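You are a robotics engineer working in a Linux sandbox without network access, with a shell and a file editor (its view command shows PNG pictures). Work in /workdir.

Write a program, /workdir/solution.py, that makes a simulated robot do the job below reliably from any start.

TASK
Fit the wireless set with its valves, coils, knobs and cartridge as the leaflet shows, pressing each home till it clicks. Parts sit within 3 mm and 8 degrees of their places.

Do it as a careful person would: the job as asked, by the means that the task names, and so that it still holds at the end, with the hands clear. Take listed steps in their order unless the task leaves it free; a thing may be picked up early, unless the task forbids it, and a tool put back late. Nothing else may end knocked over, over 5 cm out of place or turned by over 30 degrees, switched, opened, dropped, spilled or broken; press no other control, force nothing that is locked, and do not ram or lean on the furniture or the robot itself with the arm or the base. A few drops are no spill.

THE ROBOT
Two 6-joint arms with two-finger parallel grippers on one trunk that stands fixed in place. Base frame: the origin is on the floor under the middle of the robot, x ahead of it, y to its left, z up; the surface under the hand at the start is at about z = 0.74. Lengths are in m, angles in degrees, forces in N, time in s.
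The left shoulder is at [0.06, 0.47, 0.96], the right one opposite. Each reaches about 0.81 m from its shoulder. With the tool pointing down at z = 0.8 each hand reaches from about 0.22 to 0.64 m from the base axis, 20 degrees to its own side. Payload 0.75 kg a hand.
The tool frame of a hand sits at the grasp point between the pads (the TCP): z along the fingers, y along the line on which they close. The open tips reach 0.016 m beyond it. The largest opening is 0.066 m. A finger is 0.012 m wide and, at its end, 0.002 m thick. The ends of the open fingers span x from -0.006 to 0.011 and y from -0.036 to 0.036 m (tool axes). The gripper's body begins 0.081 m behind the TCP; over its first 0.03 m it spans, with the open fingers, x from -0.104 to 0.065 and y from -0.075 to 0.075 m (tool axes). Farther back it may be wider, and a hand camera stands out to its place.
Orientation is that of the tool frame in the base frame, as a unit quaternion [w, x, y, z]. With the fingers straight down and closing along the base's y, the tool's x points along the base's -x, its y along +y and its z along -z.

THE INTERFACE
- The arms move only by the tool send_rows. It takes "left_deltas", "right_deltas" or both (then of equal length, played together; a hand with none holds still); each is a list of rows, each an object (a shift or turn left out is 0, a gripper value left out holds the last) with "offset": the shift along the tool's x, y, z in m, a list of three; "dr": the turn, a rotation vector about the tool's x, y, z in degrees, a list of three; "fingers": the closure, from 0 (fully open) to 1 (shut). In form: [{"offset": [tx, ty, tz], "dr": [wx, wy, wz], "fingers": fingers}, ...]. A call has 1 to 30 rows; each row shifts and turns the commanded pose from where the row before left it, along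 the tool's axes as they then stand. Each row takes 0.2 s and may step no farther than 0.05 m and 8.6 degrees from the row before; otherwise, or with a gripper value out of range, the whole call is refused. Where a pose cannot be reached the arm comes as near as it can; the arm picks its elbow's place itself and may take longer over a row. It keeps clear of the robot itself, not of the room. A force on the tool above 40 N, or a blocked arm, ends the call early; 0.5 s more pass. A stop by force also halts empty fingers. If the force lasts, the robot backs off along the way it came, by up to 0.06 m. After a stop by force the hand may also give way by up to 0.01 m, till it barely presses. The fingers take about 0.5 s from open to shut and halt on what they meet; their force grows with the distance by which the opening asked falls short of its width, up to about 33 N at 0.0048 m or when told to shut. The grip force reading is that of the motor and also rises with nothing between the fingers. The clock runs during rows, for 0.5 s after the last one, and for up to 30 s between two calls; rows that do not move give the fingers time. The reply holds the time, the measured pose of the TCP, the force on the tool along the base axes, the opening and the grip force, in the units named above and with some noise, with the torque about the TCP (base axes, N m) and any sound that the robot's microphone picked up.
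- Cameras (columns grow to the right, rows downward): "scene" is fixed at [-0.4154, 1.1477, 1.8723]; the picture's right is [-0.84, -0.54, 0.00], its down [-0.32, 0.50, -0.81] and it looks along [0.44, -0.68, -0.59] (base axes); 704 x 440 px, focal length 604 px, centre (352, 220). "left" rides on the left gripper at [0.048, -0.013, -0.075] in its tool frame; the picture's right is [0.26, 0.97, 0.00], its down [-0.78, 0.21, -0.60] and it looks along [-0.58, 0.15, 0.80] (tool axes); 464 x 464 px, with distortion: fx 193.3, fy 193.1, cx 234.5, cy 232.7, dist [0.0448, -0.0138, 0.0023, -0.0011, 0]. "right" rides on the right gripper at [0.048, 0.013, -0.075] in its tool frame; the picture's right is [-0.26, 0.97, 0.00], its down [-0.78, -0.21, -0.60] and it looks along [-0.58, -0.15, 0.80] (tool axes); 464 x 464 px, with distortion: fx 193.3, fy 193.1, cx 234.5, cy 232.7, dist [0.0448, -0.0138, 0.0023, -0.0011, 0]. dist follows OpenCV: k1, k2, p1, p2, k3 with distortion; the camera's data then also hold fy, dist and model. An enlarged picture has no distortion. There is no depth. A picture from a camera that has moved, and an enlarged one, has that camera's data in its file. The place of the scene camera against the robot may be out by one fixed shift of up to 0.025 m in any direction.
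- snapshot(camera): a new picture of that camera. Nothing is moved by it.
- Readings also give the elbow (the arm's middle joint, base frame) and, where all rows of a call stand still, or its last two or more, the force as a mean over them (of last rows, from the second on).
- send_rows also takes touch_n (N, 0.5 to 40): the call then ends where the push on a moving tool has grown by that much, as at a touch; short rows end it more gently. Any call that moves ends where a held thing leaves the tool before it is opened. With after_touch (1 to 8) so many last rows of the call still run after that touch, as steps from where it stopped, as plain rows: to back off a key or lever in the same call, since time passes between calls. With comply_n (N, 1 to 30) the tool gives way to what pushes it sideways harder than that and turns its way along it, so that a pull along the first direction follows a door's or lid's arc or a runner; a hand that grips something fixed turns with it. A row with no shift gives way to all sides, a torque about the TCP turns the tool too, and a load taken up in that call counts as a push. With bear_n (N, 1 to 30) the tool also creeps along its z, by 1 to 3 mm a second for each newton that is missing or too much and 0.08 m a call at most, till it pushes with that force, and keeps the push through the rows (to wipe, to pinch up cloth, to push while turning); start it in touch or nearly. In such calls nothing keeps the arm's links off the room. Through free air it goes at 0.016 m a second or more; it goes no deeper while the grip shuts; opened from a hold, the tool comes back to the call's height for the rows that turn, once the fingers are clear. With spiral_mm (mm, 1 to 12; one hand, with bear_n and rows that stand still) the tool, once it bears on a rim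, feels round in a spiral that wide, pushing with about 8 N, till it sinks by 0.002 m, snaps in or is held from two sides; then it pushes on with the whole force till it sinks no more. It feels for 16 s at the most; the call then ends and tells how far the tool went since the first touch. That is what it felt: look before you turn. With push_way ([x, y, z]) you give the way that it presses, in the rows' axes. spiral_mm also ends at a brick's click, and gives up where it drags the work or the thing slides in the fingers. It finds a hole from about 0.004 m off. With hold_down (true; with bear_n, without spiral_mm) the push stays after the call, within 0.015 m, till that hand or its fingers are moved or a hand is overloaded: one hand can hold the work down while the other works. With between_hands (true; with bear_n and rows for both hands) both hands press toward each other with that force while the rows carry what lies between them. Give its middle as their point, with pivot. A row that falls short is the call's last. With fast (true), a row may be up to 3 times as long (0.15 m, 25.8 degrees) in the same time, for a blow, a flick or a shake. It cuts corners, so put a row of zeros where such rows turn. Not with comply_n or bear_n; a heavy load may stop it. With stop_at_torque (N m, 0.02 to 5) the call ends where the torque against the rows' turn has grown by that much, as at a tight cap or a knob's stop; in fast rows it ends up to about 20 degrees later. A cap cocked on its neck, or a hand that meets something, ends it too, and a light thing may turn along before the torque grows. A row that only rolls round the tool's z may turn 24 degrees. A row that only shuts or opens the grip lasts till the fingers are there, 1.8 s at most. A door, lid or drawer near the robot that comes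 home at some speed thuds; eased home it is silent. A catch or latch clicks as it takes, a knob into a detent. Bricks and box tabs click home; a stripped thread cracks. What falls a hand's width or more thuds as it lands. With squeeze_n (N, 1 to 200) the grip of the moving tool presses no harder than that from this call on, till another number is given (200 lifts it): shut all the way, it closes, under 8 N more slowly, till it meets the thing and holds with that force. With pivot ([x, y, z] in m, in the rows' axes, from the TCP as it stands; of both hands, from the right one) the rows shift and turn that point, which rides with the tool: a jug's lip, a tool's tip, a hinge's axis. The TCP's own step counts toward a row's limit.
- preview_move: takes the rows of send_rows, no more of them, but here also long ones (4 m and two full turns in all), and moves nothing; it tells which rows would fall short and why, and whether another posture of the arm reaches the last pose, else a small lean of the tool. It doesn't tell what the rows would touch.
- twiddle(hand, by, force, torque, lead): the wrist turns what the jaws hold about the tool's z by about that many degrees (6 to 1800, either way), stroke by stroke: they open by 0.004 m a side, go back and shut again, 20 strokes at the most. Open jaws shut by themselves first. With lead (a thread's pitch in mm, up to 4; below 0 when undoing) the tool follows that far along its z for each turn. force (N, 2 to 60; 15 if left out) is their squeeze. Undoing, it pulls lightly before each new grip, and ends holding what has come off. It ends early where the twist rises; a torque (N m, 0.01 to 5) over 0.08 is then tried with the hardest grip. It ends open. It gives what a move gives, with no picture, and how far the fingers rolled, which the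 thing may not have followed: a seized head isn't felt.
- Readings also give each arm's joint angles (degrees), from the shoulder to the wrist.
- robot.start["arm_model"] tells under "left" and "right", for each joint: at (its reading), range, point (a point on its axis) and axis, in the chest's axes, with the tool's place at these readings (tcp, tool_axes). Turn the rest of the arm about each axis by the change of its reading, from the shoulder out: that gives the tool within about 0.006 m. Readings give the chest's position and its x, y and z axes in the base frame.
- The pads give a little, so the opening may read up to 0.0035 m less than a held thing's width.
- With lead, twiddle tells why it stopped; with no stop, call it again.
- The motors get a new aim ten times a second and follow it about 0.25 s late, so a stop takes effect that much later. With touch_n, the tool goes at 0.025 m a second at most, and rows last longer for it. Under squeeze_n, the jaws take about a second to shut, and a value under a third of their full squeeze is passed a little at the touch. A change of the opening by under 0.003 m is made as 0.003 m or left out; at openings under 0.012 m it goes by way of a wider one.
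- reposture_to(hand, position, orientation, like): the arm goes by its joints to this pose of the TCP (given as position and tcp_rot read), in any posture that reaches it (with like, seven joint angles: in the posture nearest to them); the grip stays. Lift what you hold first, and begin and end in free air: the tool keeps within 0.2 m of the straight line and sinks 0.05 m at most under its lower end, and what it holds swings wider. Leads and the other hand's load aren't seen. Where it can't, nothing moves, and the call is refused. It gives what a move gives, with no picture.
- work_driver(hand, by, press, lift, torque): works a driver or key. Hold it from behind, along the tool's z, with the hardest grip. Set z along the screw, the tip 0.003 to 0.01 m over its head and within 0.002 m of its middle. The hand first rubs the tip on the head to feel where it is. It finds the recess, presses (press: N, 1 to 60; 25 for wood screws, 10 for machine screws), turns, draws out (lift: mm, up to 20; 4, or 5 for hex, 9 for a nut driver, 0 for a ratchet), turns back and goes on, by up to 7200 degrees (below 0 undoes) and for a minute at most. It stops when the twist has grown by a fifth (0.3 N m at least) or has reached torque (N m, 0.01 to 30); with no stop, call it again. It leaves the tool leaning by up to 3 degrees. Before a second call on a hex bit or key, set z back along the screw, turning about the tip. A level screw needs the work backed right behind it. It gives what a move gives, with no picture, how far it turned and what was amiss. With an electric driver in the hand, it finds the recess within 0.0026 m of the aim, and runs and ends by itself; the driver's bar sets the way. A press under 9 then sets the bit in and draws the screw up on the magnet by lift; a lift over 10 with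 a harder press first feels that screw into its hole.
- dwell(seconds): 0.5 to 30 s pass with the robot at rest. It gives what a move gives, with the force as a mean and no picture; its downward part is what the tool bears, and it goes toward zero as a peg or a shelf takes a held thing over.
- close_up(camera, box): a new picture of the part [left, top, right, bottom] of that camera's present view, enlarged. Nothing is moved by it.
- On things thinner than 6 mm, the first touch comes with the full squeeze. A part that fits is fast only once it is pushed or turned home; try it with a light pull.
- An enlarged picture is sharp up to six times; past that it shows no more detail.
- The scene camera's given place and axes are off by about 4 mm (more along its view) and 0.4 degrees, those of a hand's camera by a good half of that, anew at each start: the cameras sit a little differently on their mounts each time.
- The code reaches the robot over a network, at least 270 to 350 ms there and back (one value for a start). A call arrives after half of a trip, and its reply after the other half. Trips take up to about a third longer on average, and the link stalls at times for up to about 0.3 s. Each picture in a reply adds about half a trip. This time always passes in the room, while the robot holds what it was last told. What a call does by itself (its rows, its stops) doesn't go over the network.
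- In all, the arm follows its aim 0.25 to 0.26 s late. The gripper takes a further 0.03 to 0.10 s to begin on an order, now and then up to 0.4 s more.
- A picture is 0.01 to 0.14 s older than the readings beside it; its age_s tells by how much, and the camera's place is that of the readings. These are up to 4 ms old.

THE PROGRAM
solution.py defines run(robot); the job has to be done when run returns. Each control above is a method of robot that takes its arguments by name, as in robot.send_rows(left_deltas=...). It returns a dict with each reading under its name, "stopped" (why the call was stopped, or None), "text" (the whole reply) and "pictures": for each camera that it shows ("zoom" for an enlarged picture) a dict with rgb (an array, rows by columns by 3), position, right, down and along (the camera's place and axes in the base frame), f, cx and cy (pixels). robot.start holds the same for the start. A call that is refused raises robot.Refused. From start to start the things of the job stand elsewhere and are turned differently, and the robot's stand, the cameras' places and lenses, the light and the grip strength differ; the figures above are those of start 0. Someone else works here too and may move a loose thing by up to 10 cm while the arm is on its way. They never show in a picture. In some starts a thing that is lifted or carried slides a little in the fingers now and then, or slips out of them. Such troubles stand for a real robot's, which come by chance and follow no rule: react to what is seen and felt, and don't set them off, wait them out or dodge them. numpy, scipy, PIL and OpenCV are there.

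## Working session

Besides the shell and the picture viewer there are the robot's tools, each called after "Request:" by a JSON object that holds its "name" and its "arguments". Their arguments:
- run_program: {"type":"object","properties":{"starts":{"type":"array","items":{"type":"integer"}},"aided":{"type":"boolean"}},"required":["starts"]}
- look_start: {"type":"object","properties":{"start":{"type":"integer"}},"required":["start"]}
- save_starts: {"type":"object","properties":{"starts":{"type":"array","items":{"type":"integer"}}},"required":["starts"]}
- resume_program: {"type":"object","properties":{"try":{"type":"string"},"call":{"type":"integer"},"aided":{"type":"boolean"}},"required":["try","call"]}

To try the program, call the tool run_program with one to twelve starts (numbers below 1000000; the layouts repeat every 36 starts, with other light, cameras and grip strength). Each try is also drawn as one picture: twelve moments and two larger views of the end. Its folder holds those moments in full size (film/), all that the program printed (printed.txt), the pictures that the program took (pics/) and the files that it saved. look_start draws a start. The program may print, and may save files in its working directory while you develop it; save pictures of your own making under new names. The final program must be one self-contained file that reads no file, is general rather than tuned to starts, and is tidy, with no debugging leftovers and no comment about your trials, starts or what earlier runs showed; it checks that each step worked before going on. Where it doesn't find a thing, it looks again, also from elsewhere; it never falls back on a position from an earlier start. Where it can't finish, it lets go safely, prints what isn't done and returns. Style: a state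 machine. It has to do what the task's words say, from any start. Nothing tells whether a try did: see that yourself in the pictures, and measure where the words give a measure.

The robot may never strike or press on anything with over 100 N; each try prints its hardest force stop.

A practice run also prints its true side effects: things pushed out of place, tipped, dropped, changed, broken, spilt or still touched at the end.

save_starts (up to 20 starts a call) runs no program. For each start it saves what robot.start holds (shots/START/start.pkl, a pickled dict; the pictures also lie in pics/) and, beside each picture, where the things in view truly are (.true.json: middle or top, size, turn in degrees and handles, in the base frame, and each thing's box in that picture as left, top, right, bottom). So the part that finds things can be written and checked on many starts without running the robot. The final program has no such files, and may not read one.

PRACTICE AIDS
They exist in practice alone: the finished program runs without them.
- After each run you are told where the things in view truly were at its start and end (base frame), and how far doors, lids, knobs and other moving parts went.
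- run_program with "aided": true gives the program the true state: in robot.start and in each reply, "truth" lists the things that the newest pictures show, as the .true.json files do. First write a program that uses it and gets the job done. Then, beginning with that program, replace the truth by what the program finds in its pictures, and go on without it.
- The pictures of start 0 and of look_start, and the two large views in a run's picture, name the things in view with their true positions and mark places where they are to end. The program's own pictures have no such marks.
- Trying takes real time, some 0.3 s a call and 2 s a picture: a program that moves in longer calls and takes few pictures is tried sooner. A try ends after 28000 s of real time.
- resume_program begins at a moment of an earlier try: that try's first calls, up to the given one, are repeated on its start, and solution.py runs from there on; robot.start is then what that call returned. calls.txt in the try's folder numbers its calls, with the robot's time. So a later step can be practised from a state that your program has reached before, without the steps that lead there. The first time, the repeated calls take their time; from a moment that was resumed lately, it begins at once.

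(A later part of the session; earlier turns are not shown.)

```bash
cd /workdir && cat src/c_models.py src/d_arm.py
```

```text
# ---------------------------------------------------------------- what things look like (mm)

PANEL_Z, SOCKET_Z = 62, 74
COIL_SOCKETS = {"red coil": (-152, 45), "green coil": (-103, 45)}
VALVE_SOCKETS = [(-20, 50), (55, 50), (130, 50)]
SPINDLES = [(-105, -45), (105, -45)]
CLIPS = (0, -45)
COIL_PINS = [(0, -9), (0, 9)]
VALVE_PINS = [(x, y) for x in (-7, 7) for y in (-7, 7)]


def socket_solids(at, half, pins, colour):
    x, y = at
    body = box((x - half[0], x + half[0]), (y - half[1], y + half[1]), (PANEL_Z, SOCKET_Z))
    return [(body, colour, 1)] + [(dot((x + a, y + b), 2.1, SOCKET_Z), HOLE, 1) for a, b in pins]


def set_shape():
    solids = [(box((-190, 190), (-105, 105), (0, 8)), BROWN, 0), (box((-184, 184), (-99, 99), (8, 60)), BROWN, 0),
              (box((-177.7, 177.7), (-92.7, 92.7), (PANEL_Z - 0.1, PANEL_Z)), PANEL, 0.3)]
    solids += socket_solids(COIL_SOCKETS["red coil"], (11, 19), COIL_PINS, RED)
    solids += socket_solids(COIL_SOCKETS["green coil"], (11, 19), COIL_PINS, GREEN)
    for at in VALVE_SOCKETS:
        solids += socket_solids(at, (18, 18), VALVE_PINS, IVORY)
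    for x, y in SPINDLES:
        solids += [(decal([(x - 4.5, -6.6), (x + 4.5, -6.6), (x, -14.5)], PANEL_Z), IVORY, 1),
                   (lathe([(9, PANEL_Z), (9, 64.2)], (x, y)), BRASS, 0.5),
                   (lathe([(3, 64.2), (3, 81), (1.6, 84)], (x, y), 12), BRASS, 0.5)]
    clip = [box((14.6, 22.7), (-9.8, 9.8), (PANEL_Z, 65.6)), box((24.6, 26.4), (-5.6, 5.6), (PANEL_Z, 72.8)),
            box((15.8, 21.4), (6.45, 9.35), (65.6, 72.1)), box((15.8, 21.4), (-9.35, -6.45), (65.6, 72.1))]
    return Shape(solids + [(points * (side, 1, 1) + (*CLIPS, 0), BRASS, 0.5) for points in clip for side in (-1, 1)])


def pin_solids(pins, length):
    return [(lathe([(0.5, -length), (1.7, 3 - length), (1.7, 0)], at, 10), BRASS, 1) for at in pins]


def valve_shape():
    return Shape(pin_solids(VALVE_PINS, 12) + [
        (lathe([(14.9, 0), (14.9, 21)], sides=32), BROWN, 1),
        (lathe([(12.5, 21), (18.5, 48), (19, 55), (14.5, 71.5)]), GLASS, 0.3),
        (lathe([(14.5, 71.5), (11.5, 81), (5, 87.5)]), STEEL, 0.1)])


def coil_shape(colour):
    ring = np.stack(np.split(lathe([(r, x) for r in (11.5, 25.5) for x in (-9, 9)], (0, 41.3), 24, 0), 4), 1)
    return Shape(pin_solids(COIL_PINS, 11.5) + [(box((-7.8, 7.8), (-16, 16), (0, 15.5)), BLACK, 1)]
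                 + [(np.vstack([ring[k - 1], ring[k]]), colour, 1) for k in range(24)])


def knob_shape():
    ticks = [decal([(r, w) for r in (22.6 if k % 3 else 21, 26.5) for w in (-0.5, 0.5)], 4) @ rot(2, k * 10 * DEG).T
             for k in range(36)]
    return Shape([(lathe([(28, 0), (28, 4)], sides=36), BLACK, 1), (lathe([(15.3, 4), (15.3, 23)]), BLACK, 1)]
                 + [(tick, IVORY, 0.4) for tick in ticks])


def cartridge_shape():
    return Shape([(lathe([(5.4, -14.4), (5.4, 14.4)], axis=0), YELLOW, 1)]
                 + [(lathe([(6, 14.4 * side), (6, 23 * side)], axis=0), STEEL, 0.6) for side in (-1, 1)])


def block_shape(length, breadth, height):
    return Shape([(box((-length / 2, length / 2), (-breadth / 2, breadth / 2), (0, height)), PINE, 1)])


def gripper_shape(width):
    """Everything of the hand that may hide things from its camera."""
    half = width / 2 / MM
    sections = [(17, (-6.5, 6.5), 0, 2.5), (-25, (-19, 16), 3.6, 15), (-54, (-30, 28), 6.2, 27), (-80, (-22, 22), 9, 29)]
    fingers = [np.concatenate([box(x, (side * (half + inner), side * (half + outer)), (z,))
                               for z, x, inner, outer in sections]) for side in (-1, 1)]
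    return Shape([(points, BLACK, 0) for points in fingers + [box((-36, 24), (-77, 77), (-140, -79))]])


# ---------------------------------------------------------------- kinds of things

DOWN = np.diag([-1.0, 1.0, -1.0])


def slab(x, y, z):
    """A box as an obstacle: its pose, half sizes and corner radius."""
    low, high = np.array([x, y, z], float).T * MM
    return pose(p=(low + high) / 2), (high - low) / 2, 0.0


def drum(radius, span, at=(0, 0), axis=2):
    """A cylinder as an obstacle."""
    T = pose(np.roll(np.eye(3), axis + 1, 0), np.roll([*at, np.mean(span)], axis + 1) * MM)
    return T, np.array([0, 0, np.ptp(span) / 2]) * MM, radius * MM


def turns(axis, degrees):
    return rot(axis, np.asarray(degrees, float) * DEG)


def combined(*factors):
    """All products of one turn from each factor."""
    product = np.eye(3)[None]
    for factor in factors:
        product = (product[:, None] @ np.reshape(factor, (1, -1, 3, 3))).reshape(-1, 3, 3)
    return product


def rim(half_x, half_y, z):
    """Points along the sides of a rectangle."""
    t = np.linspace(-0.9, 0.9, 5)
    return np.vstack([box(t * half_x, (-half_y, half_y), (z,)), box((-half_x, half_x), t * half_y, (z,))])


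class Kind:
    """What one kind of thing looks like and how much room it takes.

    probes are groups of points with the colours that they should show, the most telling group first;
    lying are the turns in which it usually lies, apart from its heading.
    """

    def __init__(self, name, shape, bulk, probes, headings, count=1, lying=np.eye(3), pitch=8 * MM):
        self.name, self.shape, self.bulk, self.count, self.pitch = name, shape, bulk, count, pitch
        self.probes = [(names, np.asarray(points, float) * MM) for names, points in probes]
        self.lying, self.headings = np.reshape(lying, (-1, 3, 3)), turns(2, headings)
        self.envelope = Shape([(shape.corners / MM, BLACK, 0)])
        self.middle = (shape.corners.min(0) + shape.corners.max(0)) / 2
        self.size = 2 * norm(shape.corners - self.middle).max()
        self.spins = np.eye(3)[None]

    def resting(self, R, floor=TABLE_Z):
        """Poses with these turns that touch the floor, with the middle over the origin."""
        lowest = (self.shape.corners @ R[..., 2, :, None])[..., 0].min(-1)
        return pose(R, np.concatenate([-(R @ self.middle)[..., :2], (floor - lowest)[..., None]], -1))


class Part(Kind):
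    """A kind that goes into the set.

    seats are its places (mm), entered straight down over the length travel; symmetry are the turns that leave it
    the same; spins are turns that only its small features tell apart; grips list (turn of the tool, held point,
    its depth along the fingers, the width there, cost at the seat); balls cover it while it is carried.
    """

    def __init__(self, *basics, seats, travel, symmetry, spins, odd, grips, balls, **options):
        super().__init__(*basics, pitch=4 * MM, **options)
        self.seats, self.travel = pose(p=np.array(seats) * MM), travel * MM
        self.symmetry, self.spins, self.odd, self.balls = pose(symmetry), spins, odd, np.array(balls, float) * MM
        R, point, depth, width, cost = (np.array(column, float) for column in zip(*grips))
        self.grips = self.symmetry[:, None] @ pose(R, (point - R[..., 2] * depth[:, None]) * MM)
        self.widths, self.costs = width * MM, cost


def leaning(lean, R=np.eye(3)):
    return R @ rot(1, -lean * DEG) @ DOWN


def carrying(R=np.eye(3)):
    """Turns of the tool over a part that lies on its side, with the camera at either end."""
    return [leaning(lean, R) @ rot(2, half_turn) for lean in (50, 70, 90, 110, 130) for half_turn in (0, np.pi)]


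def block_kind(name, length, breadth, height):
    x, y = length / 2, breadth / 2
    return Kind(name, block_shape(length, breadth, height), [slab((-x, x), (-y, y), (0, height))],
                [("pine", rim(x - 6, y - 6, height)), ("wood", rim(x + 12, y + 12, height / 2))], range(0, 180, 6),
                pitch=np.clip(breadth / 9, 4, 8) * MM)


def coil_kind(name, colour):
    return Part(name, coil_shape(colour), [drum(25.5, (-9, 9), (0, 41.3), 0), slab((-8, 8), (-16, 16), (-8, 16))],
                [(name.split()[0], lathe([(18.5, 0)], (0, 41.3), 12, 0)), ("grey", box((-3,), (-10, 0, 10), (4, 10))),
                 ("wood pine", lathe([(37, 0)], (0, 41.3), 10, 0)[:5])],
                range(0, 360, 12), lying=turns(1, 91), seats=[(*COIL_SOCKETS[name], SOCKET_Z)], travel=11.5,
                symmetry=turns(2, (0, 180)), spins=np.eye(3)[None],
                odd=combined(turns(1, (0, 25, 50, 70)), turns(0, range(-90, 91, 30))),
                grips=[(leaning(lean, turns(0, swing)), (-2, 0, 41.3), 10, 51, (abs(lean - 50) + abs(swing)) / 60)
                       for lean in (10, 25, 40, 50, 60, 70, 80) for swing in (-30, -15, 0, 15, 30)]
                + [(R, (-2, 0, 41.3), 10, 51, np.inf) for swing in (-35, 0, 35) for R in carrying(turns(0, swing))]
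                + [(R, (-1, 0, 8), 10, 32, np.inf) for R in carrying()],
                balls=[(0, y, z, 12) for y, z in ((-8, 0), (8, 0), (-14, 30), (14, 30), (-14, 52), (14, 52))])


RADIO = Kind("set", set_shape(),
             [slab((-190, 190), (-105, 105), (0, 8)), slab((-184, 184), (-99, 99), (0, PANEL_Z)),
              slab((-163, -92), (26, 64), (0, SOCKET_Z))]
             + [slab((x - 18, x + 18), (y - 18, y + 18), (0, SOCKET_Z)) for x, y in VALVE_SOCKETS]
             + [drum(3, (0, 84), at) for at in SPINDLES] + [slab(x, (-55, -35), (0, 72)) for x in ((-26, -15), (15, 26))],
             [("red", box((-157, -147), (33, 45, 57), (SOCKET_Z,))), ("green", box((-108, -98), (33, 45, 57), (SOCKET_Z,))),
              ("white", box((-30, -10, 45, 65, 120, 140), (38, 62), (SOCKET_Z,))),
              ("grey", box((-160, -65, 17, 92, 163), (-70, 5, 80), (PANEL_Z,)))], range(0, 360, 3), pitch=6 * MM)

LEAFLET = Kind("leaflet", Shape([(box((0, 190), (-210, 210), (0,)).tolist() + [(141, -210, 265), (141, 210, 265)], IVORY, 1)]),
               [(pose(rot(1, 28 * DEG), np.array([141, 0, 95]) * MM), np.array([80, 212, 150]) * MM, 0.0)],
               [("white grey", box((8, 16), np.linspace(-195, 195, 9), (20,))),
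                ("wood pine", box((-14,), np.linspace(-195, 195, 9), (0,))),
                ("wood pine", box((0, 15), (-228, 228), (0,)))], range(-18, 19, 2))

BLOCKS = [block_kind("coil block", 150, 80, 25), block_kind("valve block", 210, 70, 25),
          block_kind("cartridge rest", 50, 30, 12)]

CARTRIDGE = Part("cartridge", cartridge_shape(), [drum(6, (-23, 23), axis=0)],
                 [("yellow", box((-10, -5, 0, 5, 10), (-1.5, 1.5), (0,))), ("grey white", box((-18, 18), (-1, 1), (1,))),
                  ("wood pine", box((-18, 0, 18), (-14, 14), (0,)))],
                 range(0, 180, 10), seats=[(*CLIPS, 71.6)], travel=7,
                 symmetry=combined(turns(2, (0, 180)), turns(0, range(0, 360, 15))), spins=np.eye(3)[None],
                 odd=turns(1, (-30, -15, 0, 15, 30, 90)),
                 grips=[(leaning(lean), (0, 0, 0), 12.5, 11, abs(lean) / 50) for lean in (-15, 0, 15, 25)]
                 + [(leaning(lean), (0, 0, 0), 14, 11, np.inf) for lean in (-30, 40)],
                 balls=[(x, 0, 0, 6) for x in (-18, 0, 18)])

KNOB = Part("knob", knob_shape(), [drum(28, (0, 4)), drum(15.5, (0, 23))],
            [("grey white", np.vstack([lathe([(r, 4)], sides=r // 2) for r in (10, 20)])),
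             ("wood pine", lathe([(37, 2)], sides=14))],
            [0], count=2, seats=[(*at, 65) for at in SPINDLES], travel=19,
            symmetry=turns(2, range(0, 360, 15)), spins=turns(2, range(-14, 15, 2)),
            odd=turns(1, (0, 20, 40, 65, 90, 124, 180)),
            grips=[(leaning(lean), (0, 0, 14), 9, 30.5, abs(lean - 10) / 60) for lean in range(-20, 51, 10)],
            balls=[(*point[:2], 4, 7) for point in lathe([(22, 0)], sides=8)])

VALVE = Part("valve", valve_shape(), [drum(10, (-12, 0)), drum(15, (0, 84)), drum(19, (42, 64))],
             [("brown", box((0,), (-7, 0, 7), (5, 10, 16))), ("grey white", box((0,), (-6, 6), (32, 43, 54, 65, 76))),
              ("wood pine", box((8,), (-31, 31), (5, 30, 55, 80)))],
             range(0, 360, 10), count=3, lying=combined(turns(1, 86), turns(2, (0, 30, 60))), seats=[(*at, SOCKET_Z) for at in VALVE_SOCKETS],
             travel=12, symmetry=turns(2, range(0, 360, 90)), spins=turns(2, range(-45, 45, 6)),
             odd=turns(1, (0, 30, 55, 86, 120)),
             grips=[(leaning(lean, turns(2, spin)), (0, 0, 53), 6, 38, abs(lean - 50) / 60)
                    for lean in (40, 50, 60, 70, 80) for spin in range(0, 90, 10)]
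             + [(R, (0, 0, z), 8, width, np.inf) for z, width in ((53, 38), (12, 30))
                for spin in range(0, 90, 15) for R in carrying(turns(2, spin))],
             balls=[(0, 0, -3, 11), (0, 0, 12, 16), (0, 0, 50, 19), (0, 0, 73, 15)])

STEPS = [[CARTRIDGE], [KNOB], [coil_kind("red coil", RED), coil_kind("green coil", GREEN)], [VALVE]]
PARTS = [kind for step in STEPS for kind in step]
KINDS = [RADIO, LEAFLET] + BLOCKS + PARTS


# ---------------------------------------------------------------- one arm

class Trouble(Exception):
    """A step did not work; the state machine looks again and retries."""


OPEN = 66 * MM
ROW_TIME = 0.2
FAST, SLOW, CREEP = 0.16, 0.06, 0.015
SAG = np.array([0, -0.6, -0.7, 0, -0.3, 0]) * DEG
FRICTION = np.array([0.22, 0.58, 0.37, 0.11, 0.08, 0.2]) * DEG
STIFFNESS = np.array([45, 70, 220, 30, 100, 12.0])
HARD_LOW = np.array([-170, -100, 15, -174, 6, -174]) * DEG
HARD_HIGH = np.array([170, 69.5, 175, 174, 125, 174]) * DEG


class Arm:
    """Moves by joint angles. q are true angles: the readings plus the errors that calibration has found."""

    def __init__(self, robot, side):
        sign = 1 if side == "right" else -1
        self.robot, self.side = robot, side
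        self.shoulder = np.array([0.06, -0.47 * sign, 0.96])
        self.signs = np.array([sign, 1, 1, sign, 1, sign])
        self.nominal_mount = pose(rot(2, (90 + 14.85 * sign) * DEG) @ rot(0, -36.65 * DEG),
                                  np.array([47.7, 12.7 * sign, -75]) * MM)
        self.errors = np.zeros(12)
        self.sounds = []
        self.note(robot.start)
        droop = self.read[1] + self.read[2] + self.read[4] - np.pi
        self.aim = self.read - np.clip(droop, 0, 2 * DEG) * SAG / SAG.sum()
        self.lead = SAG.copy()

    def note(self, reply):
        """Take the readings over; the position refines the rounded joint angles."""
        q = np.delete(reply[self.side + "_joint angles"], 2) * DEG * self.signs
        J = self.jacobian(q)[:3]
        miss = reply[self.side + "_position"] - forward(self.shoulder, q)[:3, 3]
        self.read = q + J.T @ np.linalg.solve(J @ J.T + 0.01 * np.eye(3), miss)
        self.width = reply[self.side + "_width"]
        self.force = np.array(reply.get(self.side + "_mean force", reply[self.side + "_wrist_force"]))

    def jacobian(self, q, point=None):
        T, elbow, wrist, axes = links(self.shoulder, q)
        pivots = np.array([self.shoulder, self.shoulder, elbow, wrist, wrist, wrist])
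        return np.c_[np.cross(axes, (T[:3, 3] if point is None else point) - pivots), axes].T

    @property
    def q(self):
        return self.read + self.errors[:6]

    @property
    def tool(self):
        return forward(self.shoulder, self.q)

    @property
    def mount(self):
        return self.nominal_mount @ from_step(self.errors[6:])

    def camera(self, read, errors):
        return forward(self.shoulder, read + errors[:6]) @ self.nominal_mount @ from_step(errors[6:])

    def send(self, rows, **options):
        reply = self.robot.send_rows(**{self.side + "_deltas": rows}, **options)
        self.note(reply)
        self.sounds += [line for line in reply["text"].splitlines() if "click" in line]
        if reply["stopped"] or "out of reach" in reply["text"]:
            self.aim = self.read.copy()
            raise Trouble(f"the {self.side} arm was stopped: {reply['stopped'] or 'out of reach'}")

    def play(self, aims):
        """One row for each set of joint aims."""
        aims = np.clip(aims, HARD_LOW, HARD_HIGH)
        for first in range(0, len(aims), 30):
            poses = forward(self.shoulder, np.vstack([self.aim, aims[first:first + 30]]))
            self.aim = aims[first:first + 30][-1]
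            self.send([{"offset": step[:3].tolist(), "dr": (step[3:] / DEG).tolist()}
                       for step in to_step(inverse(poses[:-1]) @ poses[1:])])

    def glide(self, path, speed=FAST):
        """Follow a path of joint angles from here, leading each joint by its sag and friction."""
        corners = np.vstack([self.q, path])
        fine = np.concatenate([np.linspace(a, b, 20, endpoint=False) for a, b in zip(corners, corners[1:])]
                              + [corners[-1:]])
        poses = forward(self.shoulder, fine)
        steps = to_step(inverse(poses[:-1]) @ poses[1:])
        turn = np.maximum(norm(steps[:, 3:]), np.abs(np.diff(fine, axis=0)).max(1))
        rows = np.r_[0, np.cumsum(np.maximum(norm(steps[:, :3]), turn * 0.28) / (speed * ROW_TIME) + 1e-9)]
        count = int(np.ceil(rows[-1]))
        marks = np.r_[0, 0.4, np.arange(1, count), count - 0.4, count] * rows[-1] / count
        points = np.stack([np.interp(marks, rows, angles) for angles in fine.T], 1)
        way = np.diff(points, axis=0)
        way = np.clip(way / np.maximum(0.1 * np.abs(way).max(1, keepdims=True), 1e-9), -1, 1)
        aims = points[1:] - self.errors[:6] + self.lead + FRICTION * way
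        self.play(np.vstack([aims, aims[-1]]))
        self.learn(way[-1] * (np.abs(way[-1]) == 1) * (np.abs(corners[-1] - corners[-2]) > 2 * FRICTION))

    def learn(self, way):
        """Update the sag: a joint that has just turned this way trails its aim by its friction."""
        trail = self.aim - self.read
        lead = np.where(way != 0, trail - way * FRICTION, np.clip(self.lead, trail - FRICTION, trail + FRICTION))
        self.lead = np.clip(lead, SAG - 1.5 * DEG, SAG + 1.5 * DEG)

    def steer(self, point, goal, free=True):
        """Shift a point of the hand (tool frame) to the goal.

        The commanded turn stays as it is, since the motors follow pure shifts best; friction is allowed for.
        """
        start, here = self.read.copy(), apply(self.tool, point)
        J, spread = self.jacobian(self.q, here)[:3], np.linalg.inv(self.jacobian(self.aim))[:, :3]
        by = np.zeros(3)
        for _ in range(150):
            pull = self.aim + spread @ by - self.lead - start
            turn = pull - np.clip(pull, -FRICTION, FRICTION)
            by += 0.5 * (goal - here - J @ turn)
        rows = int(np.ceil(norm(goal - here) / (SLOW * ROW_TIME)))
        aims = solve(self.shoulder, moved(forward(self.shoulder, self.aim), np.outer(np.arange(1, rows + 1) / rows, by)))
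        if not np.isfinite(aims).all() or norm(by) > norm(goal - here) + 0.03:
            raise Trouble(f"the {self.side} arm cannot reach there")
        self.play(np.vstack([aims, aims[-1]]))
        if free:
            self.learn(np.sign(turn) * ((self.read - start) * np.sign(turn) > 0.06 * DEG))
        return apply(self.tool, point) - goal

    def joints_for(self, T):
        q = solve(self.shoulder, T)
        if not np.all((q - self.errors[:6] > HARD_LOW) & (q - self.errors[:6] < HARD_HIGH)):
            raise Trouble(f"the {self.side} arm cannot reach there")
        return q

    def straight(self, T, speed=SLOW):
        self.glide(self.joints_for(between(self.tool, T, np.linspace(0, 1, 7)[1:])), speed)

    def grip(self, width, **options):
        self.send([{"fingers": float(np.clip(1 - width / OPEN, 0, 1))}], **options)

    def look(self, at=None, size=0.0):
        """The camera's whole view, or an enlarged one of that size round a point."""
        camera, frame = self.camera(self.read, self.errors), np.array([0, 0, 464, 464])
        if at is not None:
            spot = apply(inverse(camera), at)
            half = np.clip(193 * size / 2 / max(spot[2], 0.03), 39, 232)
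            middle = np.clip(232 + 193 * spot[:2] / max(spot[2], 0.03), half, 464 - half)
            frame = np.r_[middle - half, middle + half].round()
        view = View(self.robot.close_up(camera=self.side, box=[int(n) for n in frame])["pictures"]["zoom"])
        view.T, view.arm, view.read, view.width = camera, self, self.read.copy(), self.width
        return view


class Calibration:
    """The arms' joint and camera errors and the set's place, from all sightings of the set."""

    ARM_DOUBT = np.r_[np.array([1.5, 1.5, 1.5, 3, 2, 3]) * DEG, [2 * MM] * 3, [0.25 * DEG] * 3]
    MODEL_DOUBT = np.r_[[0.8 * MM] * 3, [0.2 * DEG] * 3]

    def __init__(self, arms):
        self.arms, self.sightings, self.places = arms, [], []

    @staticmethod
    def standing(place):
        return pose(rot(2, place[..., 2]), place * (1, 1, 0) + TABLE_Z * UP)

    @property
    def T(self):
        return self.standing(self.places[-1])

    def add(self, view, fit, set_moved=False):
        if set_moved or not self.places:
            self.places.append(np.r_[fit.T[:2, 3], heading(fit.T[:3, 0])])
        camera = inverse(fit.T) @ view.T
        R, p = camera[:3, :3], camera[:3, 3]
        carry = np.block([[R, np.cross(p, R.T).T], [np.zeros((3, 3)), R]]) * self.MODEL_DOUBT
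        whiten = np.linalg.inv(np.linalg.cholesky(np.linalg.inv(fit.stiffness) + carry @ carry.T))
        self.sightings.append((self.arms.index(view.arm), len(self.places) - 1, view.read, inverse(camera), whiten))
        which, place, read, seen, whiten = (np.array(column) for column in zip(*self.sightings))

        def residuals(x):
            errors = x[:24].reshape(2, 12)
            cameras = np.stack([arm.camera(read, e) for arm, e in zip(self.arms, errors)])[which, np.arange(len(read))]
            miss = to_step(inverse(self.standing(x[24:].reshape(-1, 3)[place])) @ cameras @ seen)
            miss = (whiten @ miss[..., None])[..., 0]
            miss /= (1 + (norm(miss)[:, None] / 5) ** 2) ** 0.3
            return np.r_[miss.ravel(), (errors / self.ARM_DOUBT).ravel()]

        x = least_squares(residuals, np.concatenate([arm.errors for arm in self.arms] + self.places),
                          x_scale=0.01, max_nfev=30).x
        self.arms[0].errors, self.arms[1].errors, self.places = x[:12], x[12:24], list(x[24:].reshape(-1, 3))
```

```bash
cd /workdir && cat src/e_find.py src/e_scene.py src/f_plan.py
```

```text
# ---------------------------------------------------------------- finding things in pictures

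def colour_score(view, kind, poses, hidden):
    """How well the kind's probes show their colours at these poses, and the share of each group that is in sight."""
    score, sight = 1.0, []
    for names, points in kind.probes:
        values = view.read_off(np.where(hidden, np.nan, view.likeness(names)), apply(poses, points))
        seen = np.isfinite(values).mean(-1)
        score = score * (np.nan_to_num(values).mean(-1) + 0.5 * (1 - seen))
        sight.append(seen)
    return score ** (1 / len(kind.probes)), np.array(sight)


def candidates(view, kind, hidden, area, odd=False, floor=TABLE_Z):
    """Poses within the area (x0, x1, y0, y1) at which the colours suggest a thing of this kind, best first."""
    names, points = kind.probes[0]
    rests = kind.resting(combined(turns(2, range(0, 360, 20)), kind.odd) if odd else kind.headings @ kind.lying[0], floor)
    keys = apply(rests, points.mean(0))
    grid = np.stack(np.meshgrid(np.arange(*area[:2], kind.pitch), np.arange(*area[2:], kind.pitch), [0]), -1)[:, :, 0]
    key_colour = np.nan_to_num(view.read_off(view.likeness(names) * ~hidden, grid + keys[:, 2].mean() * UP))
    seeds = grid[ndimage.uniform_filter(key_colour, int(25 * MM / kind.pitch) | 1) > 0.18]
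    seeds = seeds[::1 + len(seeds) * len(rests) // 150000]
    poses = moved(rests, seeds[:, None] - keys * (1, 1, 0)).reshape(-1, 4, 4)
    score, sight = colour_score(view, kind, poses, hidden)
    good = np.flatnonzero((score > (0.45 if odd else 0.6)) & (sight.min(0) > 0.3))
    poses, found = poses[good[np.argsort(-score[good])]], []
    while len(poses) and len(found) <= kind.count:
        found.append(poses[0])
        poses = poses[norm(apply(poses, kind.middle) - apply(poses[0], kind.middle)) > 0.35 * kind.size]
    return found


def level_frame(kind, T):
    """Upright axes at the thing's middle, with x along its own z axis if that lies flat."""
    along = T[:3, 2] if abs(T[2, 2]) < 0.8 else T[:3, 0]
    return pose(rot(2, heading(along)), apply(T, kind.middle))


def merit(fit):
    return fit.support * min(fit.count / 60, 1)


def match(views, kind, guess, spread, others, frame=None):
    """A kind's pose in views taken from one place; spread is the doubt of the guess along and about frame."""
    frame, spread = level_frame(kind, guess) if frame is None else frame, np.array(spread) * np.repeat([MM, DEG], 3)
    start = seek(views[0], kind.shape, guess, spread, others, frame)[0]
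    fit = Fit(views, kind.shape, guess, spread, others, 0.3 * spread[:3].max(), frame, start)
    if len(kind.spins) > 1:
        spins = pose(kind.spins)
        outlines = [Edges(views[-1], kind.shape, fit.T @ spin, others) for spin in spins]
        spin = spins[np.argmax([np.sum(e.agreement(e.pixels(fit.T @ spin), 1.4) - 0.3) if len(e.points) > 3 else 0
                                for e, spin in zip(outlines, spins)])]
        guess, fit.T = guess @ spin, fit.T @ spin
    return Fit(views, kind.shape, guess, spread, others, 0.15 * spread[:3].max(), frame, fit.T)


# ---------------------------------------------------------------- what is where

class Thing:
    """Its pose is kept against what it was seen from or is fixed to, so that it gains from later calibration."""

    def __init__(self, kind):
        self.kind, self.range, self.merit, self.seat = kind, np.inf, 0.0, None

    def fix(self, base, T):
        self.base, self.local = base, inverse(base()) @ T

    def sighted(self, view, fit):
        self.fix(lambda: view.arm.camera(view.read, view.arm.errors), fit.T)
        self.range, self.merit = norm(self.middle - view.T[:3, 3]), merit(fit)

    @property
    def T(self):
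        return self.base() @ self.local

    @property
    def middle(self):
        return apply(self.T, self.kind.middle)


class Seat:
    """A place in the set for one part."""

    def __init__(self, kind, local):
        self.kind, self.local, self.thing, self.penalty = kind, local, None, 0.0


class Scene:
    """The set, the table's bounds (near, far, right, left) and the things found so far."""

    def __init__(self, arms):
        self.calibration, self.things = Calibration(arms), []
        self.seats = [Seat(kind, local) for kind in PARTS for local in kind.seats]
        self.bounds = np.array([0.17, 0.83, -0.75, 0.5])

    def place_of(self, seat):
        return self.calibration.T @ seat.local

    def loose(self, kind):
        return [thing for thing in self.things if thing.kind is kind and thing.seat is None]

    def bodies(self, without=None):
        return ([(RADIO, self.calibration.T)] if self.calibration.places else []) + [
            (thing.kind, thing.T) for thing in self.things if thing is not without]

    def room(self, without=None, filled=()):
        return Room(self.bodies(without) + [(seat.kind, self.place_of(seat)) for seat in filled], self.bounds)

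    def others(self, view, without=None):
        """The shapes that may hide something in this view or lie behind it."""
        return [(gripper_shape(view.width), view.T @ inverse(view.arm.mount))] + [
            (kind.shape, T) for kind, T in self.bodies(without) if kind is not without]

    def hidden(self, view, kinds):
        """The pixels taken up by the hand, the seated parts and all things of these kinds."""
        return view.covered(self.others(view)[:1] + [(kind.envelope, T) for kind, T in self.bodies() if kind in kinds]
                            + [(thing.kind.envelope, thing.T) for thing in self.things if thing.seat])

    def fit_set(self, views, guess, doubt):
        """The set's pose in views taken from one place, from a guess that is good to doubt (mm)."""
        others = self.others(views[0], RADIO)
        seen = Edges(views[0], RADIO.shape, guess, others).points
        frame = guess @ pose(p=seen.mean(0) if len(seen) else RADIO.middle)
        return match(views, RADIO, guess, doubt * np.array([1, 1, 0.7, 0.2, 0.2, 0.25]), others, frame)

    def calibrate(self, views, fit):
        arm, T = views[0].arm, fit.T
        jump = norm(apply(T, RADIO.middle) - apply(self.calibration.T, RADIO.middle)) if self.calibration.places else 0
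        fit = Fit(views, RADIO.shape, T, [0.03] * 3 + [0.1] * 3, self.others(views[0], RADIO), 1.5 * MM)
        self.calibration.add(views[0], fit, set_moved=arm.errors.any() and jump > 30 * MM)
        for view in views:
            view.T = arm.camera(view.read, arm.errors)

    def sight_set(self, view):
        """Find the set in a whole view, if it shows, and calibrate on it."""
        hidden, fits = self.hidden(view, ()), []
        if self.calibration.places:
            if colour_score(view, RADIO, self.calibration.T, hidden)[1].mean() < 0.15:
                return
            fits.append(self.fit_set([view], self.calibration.T, 10 if view.arm.errors.any() else 22))
        if not fits or fits[0].support < 0.7:
            guesses = [fit.T for fit in fits] + candidates(view, RADIO, hidden, (0.2, 0.7, -0.4, 0.3))
            fits += [self.fit_set([view], guess, 12) for guess in guesses]
        fit, views = max(fits, key=merit, default=None), [view]
        if fit and fit.support > 0.5 and fit.count > 70:
            views.append(view.arm.look(apply(fit.T, fit.edges[0].points.mean(0)), 0.3))
            fit = self.fit_set(views, fit.T, 4)
            if fit.support > 0.65:
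                self.calibrate(views, fit)

    def sight_edges(self, view):
        """Update those bounds of the table that this view shows."""
        lines = np.arange(0.05, 1.0, 5 * MM), np.arange(-0.85, 0.65, 5 * MM)
        grid = box(*lines, (TABLE_Z,)).reshape(len(lines[0]), -1, 3)
        wood = view.read_off(np.where(self.hidden(view, KINDS), np.nan, view.likeness("wood pine brown")), grid)
        wood[norm(grid - view.T[:3, 3]) > 0.45] = np.nan
        for k, (axis, outward, least) in enumerate(((0, -1, -0.33), (0, 1, 0.78), (1, -1, 0.55), (1, 1, 0.4))):
            seen = np.isfinite(wood).sum(1 - axis)
            share = np.where(seen > 15, np.nansum(wood, 1 - axis) / np.maximum(seen, 1), np.nan)
            step = np.nan_to_num(np.convolve(share, np.repeat([-1, 1], 4) * outward / 4, "same"))
            step *= (lines[axis] * outward > least) & (np.roll(share, -2 * outward) < 0.15)
            if step.max() > 0.5:
                self.bounds[k] = lines[axis][step.argmax()] - 2.5 * MM

    def measure(self, arm, kind, guess, thing=None, odd=False):
        """An enlarged view of a thing that lies about here, and its best fit."""
        view = arm.look(apply(guess, kind.middle), 1.5 * kind.size + 0.02)
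        tilt = 20 if odd else 8 if kind is VALVE else 2
        return view, match([view], kind, guess, (9, 9, 10 if odd else 5, tilt, tilt, 10), self.others(view, thing))

    def observe(self, arm, odd=()):
        """Look from where the arm is: refit what is in sight, add what is new and forget what is gone."""
        view = arm.look()
        self.sight_set(view)
        if not arm.errors.any():
            return
        for rank, kind in enumerate(KINDS[1:], 1):
            hidden, confirmed = self.hidden(view, KINDS[:min(rank, 2)]), set()
            for guess in candidates(view, kind, hidden, self.bounds, kind in odd):
                middle = apply(guess, kind.middle)
                distance = norm(middle - view.T[:3, 3])
                thing = next((t for t in self.loose(kind) if norm(t.middle - middle) < 0.35 * kind.size), None)
                confirmed.add(thing)
                if distance < (0.8 * thing.range if thing else 0.55) or thing and thing.merit < 0.7 and distance < 0.4:
                    zoom, fit = self.measure(arm, kind, guess, thing, kind in odd)
                    if merit(fit) > (0.8 * thing.merit if thing else 0.45):
                        thing = thing or Thing(kind)
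                        thing.sighted(zoom, fit)
                        confirmed.add(thing)
                        self.things += [thing] * (thing not in self.things)
            for thing in set(self.loose(kind)) - confirmed:
                score, sight = colour_score(view, kind, thing.T, hidden)
                if sight.min() > 0.8 and score < 0.3 and norm(thing.middle - view.T[:3, 3]) < 0.3:
                    self.things.remove(thing)
        self.sight_edges(view)

    def free_spots(self, room, kind):
        """Resting poses for a part, well clear of everything."""
        x0, x1, y0, y1 = self.bounds + np.array([1, -1, 1, -1]) * (kind.size / 2 + 15 * MM)
        points = box(np.arange(x0, min(x1, 0.62), 0.02), np.arange(y0, y1, 0.02), (TABLE_Z + 0.01,))
        gaps, spots = room.gaps(points) - kind.size / 2, []
        while len(points) and gaps.max() > 12 * MM and len(spots) < 50:
            spots.append(points[np.argmax(np.minimum(gaps, 0.05) - 0.1 * np.abs(points[:, 1]))] * (1, 1, 0))
            apart = norm(points[:, :2] - spots[-1][:2]) > 0.03 + 0.1 * abs(spots[-1][1])
            points, gaps = points[apart], gaps[apart]
        rests = kind.resting(combined(turns(2, range(0, 360, 30 if len(kind.headings) > 1 else 60)), kind.lying))
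        return moved(rests, np.reshape(spots, (-1, 1, 3))).reshape(-1, 4, 4)


# ---------------------------------------------------------------- planning

FINGER_BALLS = [(a * x, b * y, z, r, b) for a in (-1, 1) for b in (-1, 1) for x, y, z, r in
                [(4, 1, 14, 2), (5, 2, 9, 3), (6, 3, 3, 4), (8, 6, -10, 6), (13, 8, -25, 8), (18, 13, -45, 12), (18, 15, -65, 14)]]
BODY_BALLS = ([(x, y, -93, 13, 0) for x in (-10, 10) for y in (-64, -35, 0, 35, 64)]
              + [(x, y, z, 14, 0) for x, z in ((-64, -122), (-92, -118), (-98, -130), (-72, -138)) for y in (-13, 13)]
              + [(54, y, -83, 16, 0) for y in (-10, 10)] + [(-6, 0, -125, 32, 0), (0, 0, -160, 38, 0), (0, 0, -200, 38, 0)])
HAND_BALLS = np.array(FINGER_BALLS + BODY_BALLS, float) * (MM, MM, MM, MM, 0.5)
HOVER = 55 * MM
TRANSFER_COST = 2.0


class Room:
    """The things and walls that the arm has to keep clear of."""

    def __init__(self, bodies, bounds):
        self.bounds = bounds
        self.solids = [(inverse(T @ where), half, radius) for kind, T in bodies for where, half, radius in kind.bulk]
        self.solids.append((shift(0.33, 0, -0.7), np.array([0.5, 1, 0.133]), 0.0))

    def gaps(self, points):
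        """Distances from points to the nearest thing or wall, up to 0.1 m."""
        flat = points.reshape(-1, 3)
        gap = np.minimum(np.minimum(self.bounds[1] - flat[:, 0], flat[:, 1] - self.bounds[2]), 0.1)
        for back, half, radius in self.solids:
            over = np.abs(apply(back, flat)) - half
            near = np.flatnonzero(np.maximum(np.maximum(over[:, 0], over[:, 1]), over[:, 2]) < 0.1 + radius)
            over = over[near]
            side = norm(np.maximum(over[:, :2], 0)) + np.minimum(over[:, :2].max(1), 0) - radius
            over = np.stack([side, over[:, 2]], 1)
            gap[near] = np.minimum(gap[near], norm(np.maximum(over, 0)) + np.minimum(over.max(1), 0))
        return gap.reshape(points.shape[:-1])

    def clearance(self, arm, q, width, load=np.zeros((0, 4))):
        """The least gap round the arm at each set of joint angles; the fingertips may come near the table."""
        T, elbow, wrist, _ = links(arm.shoulder, q)
        balls = np.vstack([HAND_BALLS[:, :4], load])
        points = np.concatenate([apply(T, balls[:, :3]), np.linspace(wrist, elbow, 5, axis=1)[:, 1:]], 1)
        points[:, :len(HAND_BALLS)] += HAND_BALLS[:, 4:] * (T[:, :3, 1] * np.reshape(width, (-1, 1)))[:, None]
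        radii = np.r_[balls[:, 3], 0.035, 0.035, 0.04, 0.05]
        return (np.minimum(self.gaps(points), points[..., 2] - TABLE_Z + 6 * MM * (radii < 5 * MM)) - radii).min(1)

    def cost(self, arm, grips, width, way, lengths):
        """What speaks against reaching each of these tool poses along its way; infinite where it cannot be done."""
        q = solve(arm.shoulder, moved(grips[..., None, :, :], way[..., None, :] * np.array(lengths)[:, None]))
        margin = joint_margin(q).min(-1)
        usable = ((margin > 0) & (grips[..., 2, 2] < -0.15)
                  & (np.nan_to_num(np.abs(np.diff(q, axis=-2))).max((-1, -2)) < 40 * DEG))
        width = np.repeat(np.broadcast_to(np.minimum(width, OPEN), usable.shape)[usable], len(lengths))
        gap = self.clearance(arm, q[usable].reshape(-1, 6), width).reshape(-1, len(lengths)).min(1)
        cost = np.full(usable.shape, np.inf)
        cost[usable] = (np.where(gap > -6 * MM, np.clip(1 - gap / (9 * MM), 0, None) ** 2 * 4, np.inf)
                        + np.clip(1 - margin[usable] / (15 * DEG), 0, None) ** 2)
        return cost

    def route(self, arm, goal, width, load=np.zeros((0, 4))):
        """Joint angles by which the arm gets to the goal, lifted on the way as far as is needed."""
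        lifts = np.array([(0, a, b, 0, 0, 0) for a, b in ((0, 0), (-8, 5), (-16, 10), (-28, 20), (-45, 35))]) * DEG
        paths = np.clip([(arm.q, arm.q + a, goal + b, goal) for a in lifts for b in lifts], Q_LOW - 1, HARD_HIGH + 0.1)
        q = np.concatenate([np.linspace(paths[:, k], paths[:, k + 1], count, axis=1)
                            for k, count in enumerate((5, 24, 5))], 1)
        gap = self.clearance(arm, q.reshape(-1, 6), width, load).reshape(q.shape[:2])
        steps = np.abs(np.diff(q, axis=1)).max(-1)
        risk = np.sum(np.clip(1 - gap[:, 1:] / (45 * MM), 0, None) ** 3 * (steps + 0.01), 1)
        return paths[np.argmin(100 * risk + steps.sum(1))][1:]


def way_up(grips):
    """The way that leads up from a grip without either finger crossing what is between them."""
    return unit(UP - grips[..., 2, 1:2] * grips[..., :3, 1])


def pick_costs(room, arm, thing):
    """For each grip, the cost of taking the thing so, and the opening to come with."""
    grips, widths = thing.T @ thing.kind.grips, thing.kind.widths
    roomy, tight = (room.cost(arm, grips, widths + 2 * slack, way_up(grips), (0, 12 * MM, 30 * MM, HOVER))
                    for slack in (9 * MM, 4 * MM))
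    return (np.minimum(roomy, tight + 1) + 3 * grips[..., 2, 1] ** 2,
            np.minimum(widths + 2 * np.where(roomy <= tight + 1, 9 * MM, 4 * MM), OPEN))


def spot_costs(room, arm, grips, width):
    """The cost of taking or leaving a part with these tool poses."""
    return room.cost(arm, grips, width + 20 * MM, way_up(grips), (0, HOVER)) + 3 * grips[..., 2, 1] ** 2


def seat_costs(room, arm, grips, width):
    return room.cost(arm, grips, width + 12 * MM, UP, (0, 20 * MM, HOVER))


class Move:
    """One part to be taken by one arm, either to its seat or to a spot from which it can be taken better."""

    def __init__(self, cost, thing, arm, index, opening, seat, spot=None):
        self.cost, self.thing, self.arm, self.opening, self.seat, self.spot = cost, thing, arm, opening, seat, spot
        self.grip, self.width = thing.kind.grips[index], thing.kind.widths[index[1]]


class Planner:
    """Chooses the next move of a step so that all its parts can still be fitted."""

    def __init__(self, scene, arms, things, seats):
        self.scene, self.arms, self.things, self.seats = scene, arms, things, seats
        self.picks = {thing: np.array([pick_costs(scene.room(without=thing), arm, thing) for arm in arms])
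                      for thing in things}
        self.seatings = {}

    def seating(self, seat, filled=frozenset()):
        """For each arm and grip, the cost at this seat once the filled ones are taken."""
        if (seat, filled) not in self.seatings:
            room, kind = self.scene.room(filled=filled), seat.kind
            grips = self.scene.place_of(seat) @ kind.grips
            self.seatings[seat, filled] = np.array(
                [seat_costs(room, arm, grips, kind.widths).min(0) for arm in self.arms])[:, None] + kind.costs + seat.penalty
        return self.seatings[seat, filled]

    def sequence(self, things, filled=frozenset()):
        """The least cost of fitting these things, and the first thing and seat of that order."""
        options = [(0.0 if not things or len(filled) == len(self.seats) else 1e4, None, None)]
        for thing in things:
            for seat in self.seats:
                if seat.kind is thing.kind and seat not in filled:
                    pick = self.picks[thing][:, 0]
                    cost = (self.seating(seat, filled) + np.minimum(pick, pick.min() + TRANSFER_COST)).min()
                    rest = self.sequence([t for t in things if t is not thing], filled | {seat})[0]
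                    options.append((min(cost, 100) * (1 + 0.1 * len(things)) + rest, thing, seat))
        return min(options, key=lambda option: option[0])

    def next_move(self):
        _, thing, seat = self.sequence(self.things)
        pick, opening = self.picks[thing][:, 0], self.picks[thing][:, 1]
        total = pick + self.seating(seat)
        best = np.unravel_index(total.argmin(), total.shape)
        moves = [Move(total[best], thing, self.arms[best[0]], best[1:], opening[best], seat)]
        if total[best] > pick.min() + self.seating(seat).min() + TRANSFER_COST:
            moves += self.transfers(thing, seat)
        move = min(moves, key=lambda move: move.cost)
        if not np.isfinite(move.cost):
            raise Trouble(f"no way to fit the {thing.kind.name}")
        return move

    def transfers(self, thing, seat):
        """Moves that lay the thing down where a grip that suits the seat can take it."""
        kind, room = thing.kind, self.scene.room(without=thing)
        spots = self.scene.free_spots(room, kind)
        seating, onward = self.seating(seat)[:, 0], np.full(len(spots), np.inf)
        for a, g in zip(*np.unravel_index(np.argsort(seating, None)[:8], seating.shape)):
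            grips = spots[:, None] @ kind.grips[:, g]
            top = grips[np.arange(len(spots)), np.argmin(grips[..., 2, 2] + np.abs(grips[..., 2, 1]), 1)]
            onward = np.minimum(onward, seating[a, g] + spot_costs(room, self.arms[a], top, kind.widths[g]))
        pick, opening = self.picks[thing][:, 0], self.picks[thing][:, 1]
        spots, onward, moves = spots[onward < 20], onward[onward < 20], []
        for best in zip(*np.unravel_index(np.argsort(pick, None)[:16], pick.shape)):
            if np.isfinite(pick[best]) and len(spots):
                arm, grip = self.arms[best[0]], kind.grips[best[1:]]
                turned = kind.symmetry[np.argmin((spots[0] @ kind.symmetry @ grip)[:, 2, 2].round(2))]
                total = (onward + spot_costs(room, arm, spots @ turned @ grip, kind.widths[best[2]])
                         + 0.5 * norm(spots[:, :3, 3] - thing.T[:3, 3]))
                moves.append(Move(TRANSFER_COST + pick[best] + total.min(), thing, arm, best[1:], opening[best], seat,
                                  spots[total.argmin()] @ turned))
        return moves
```

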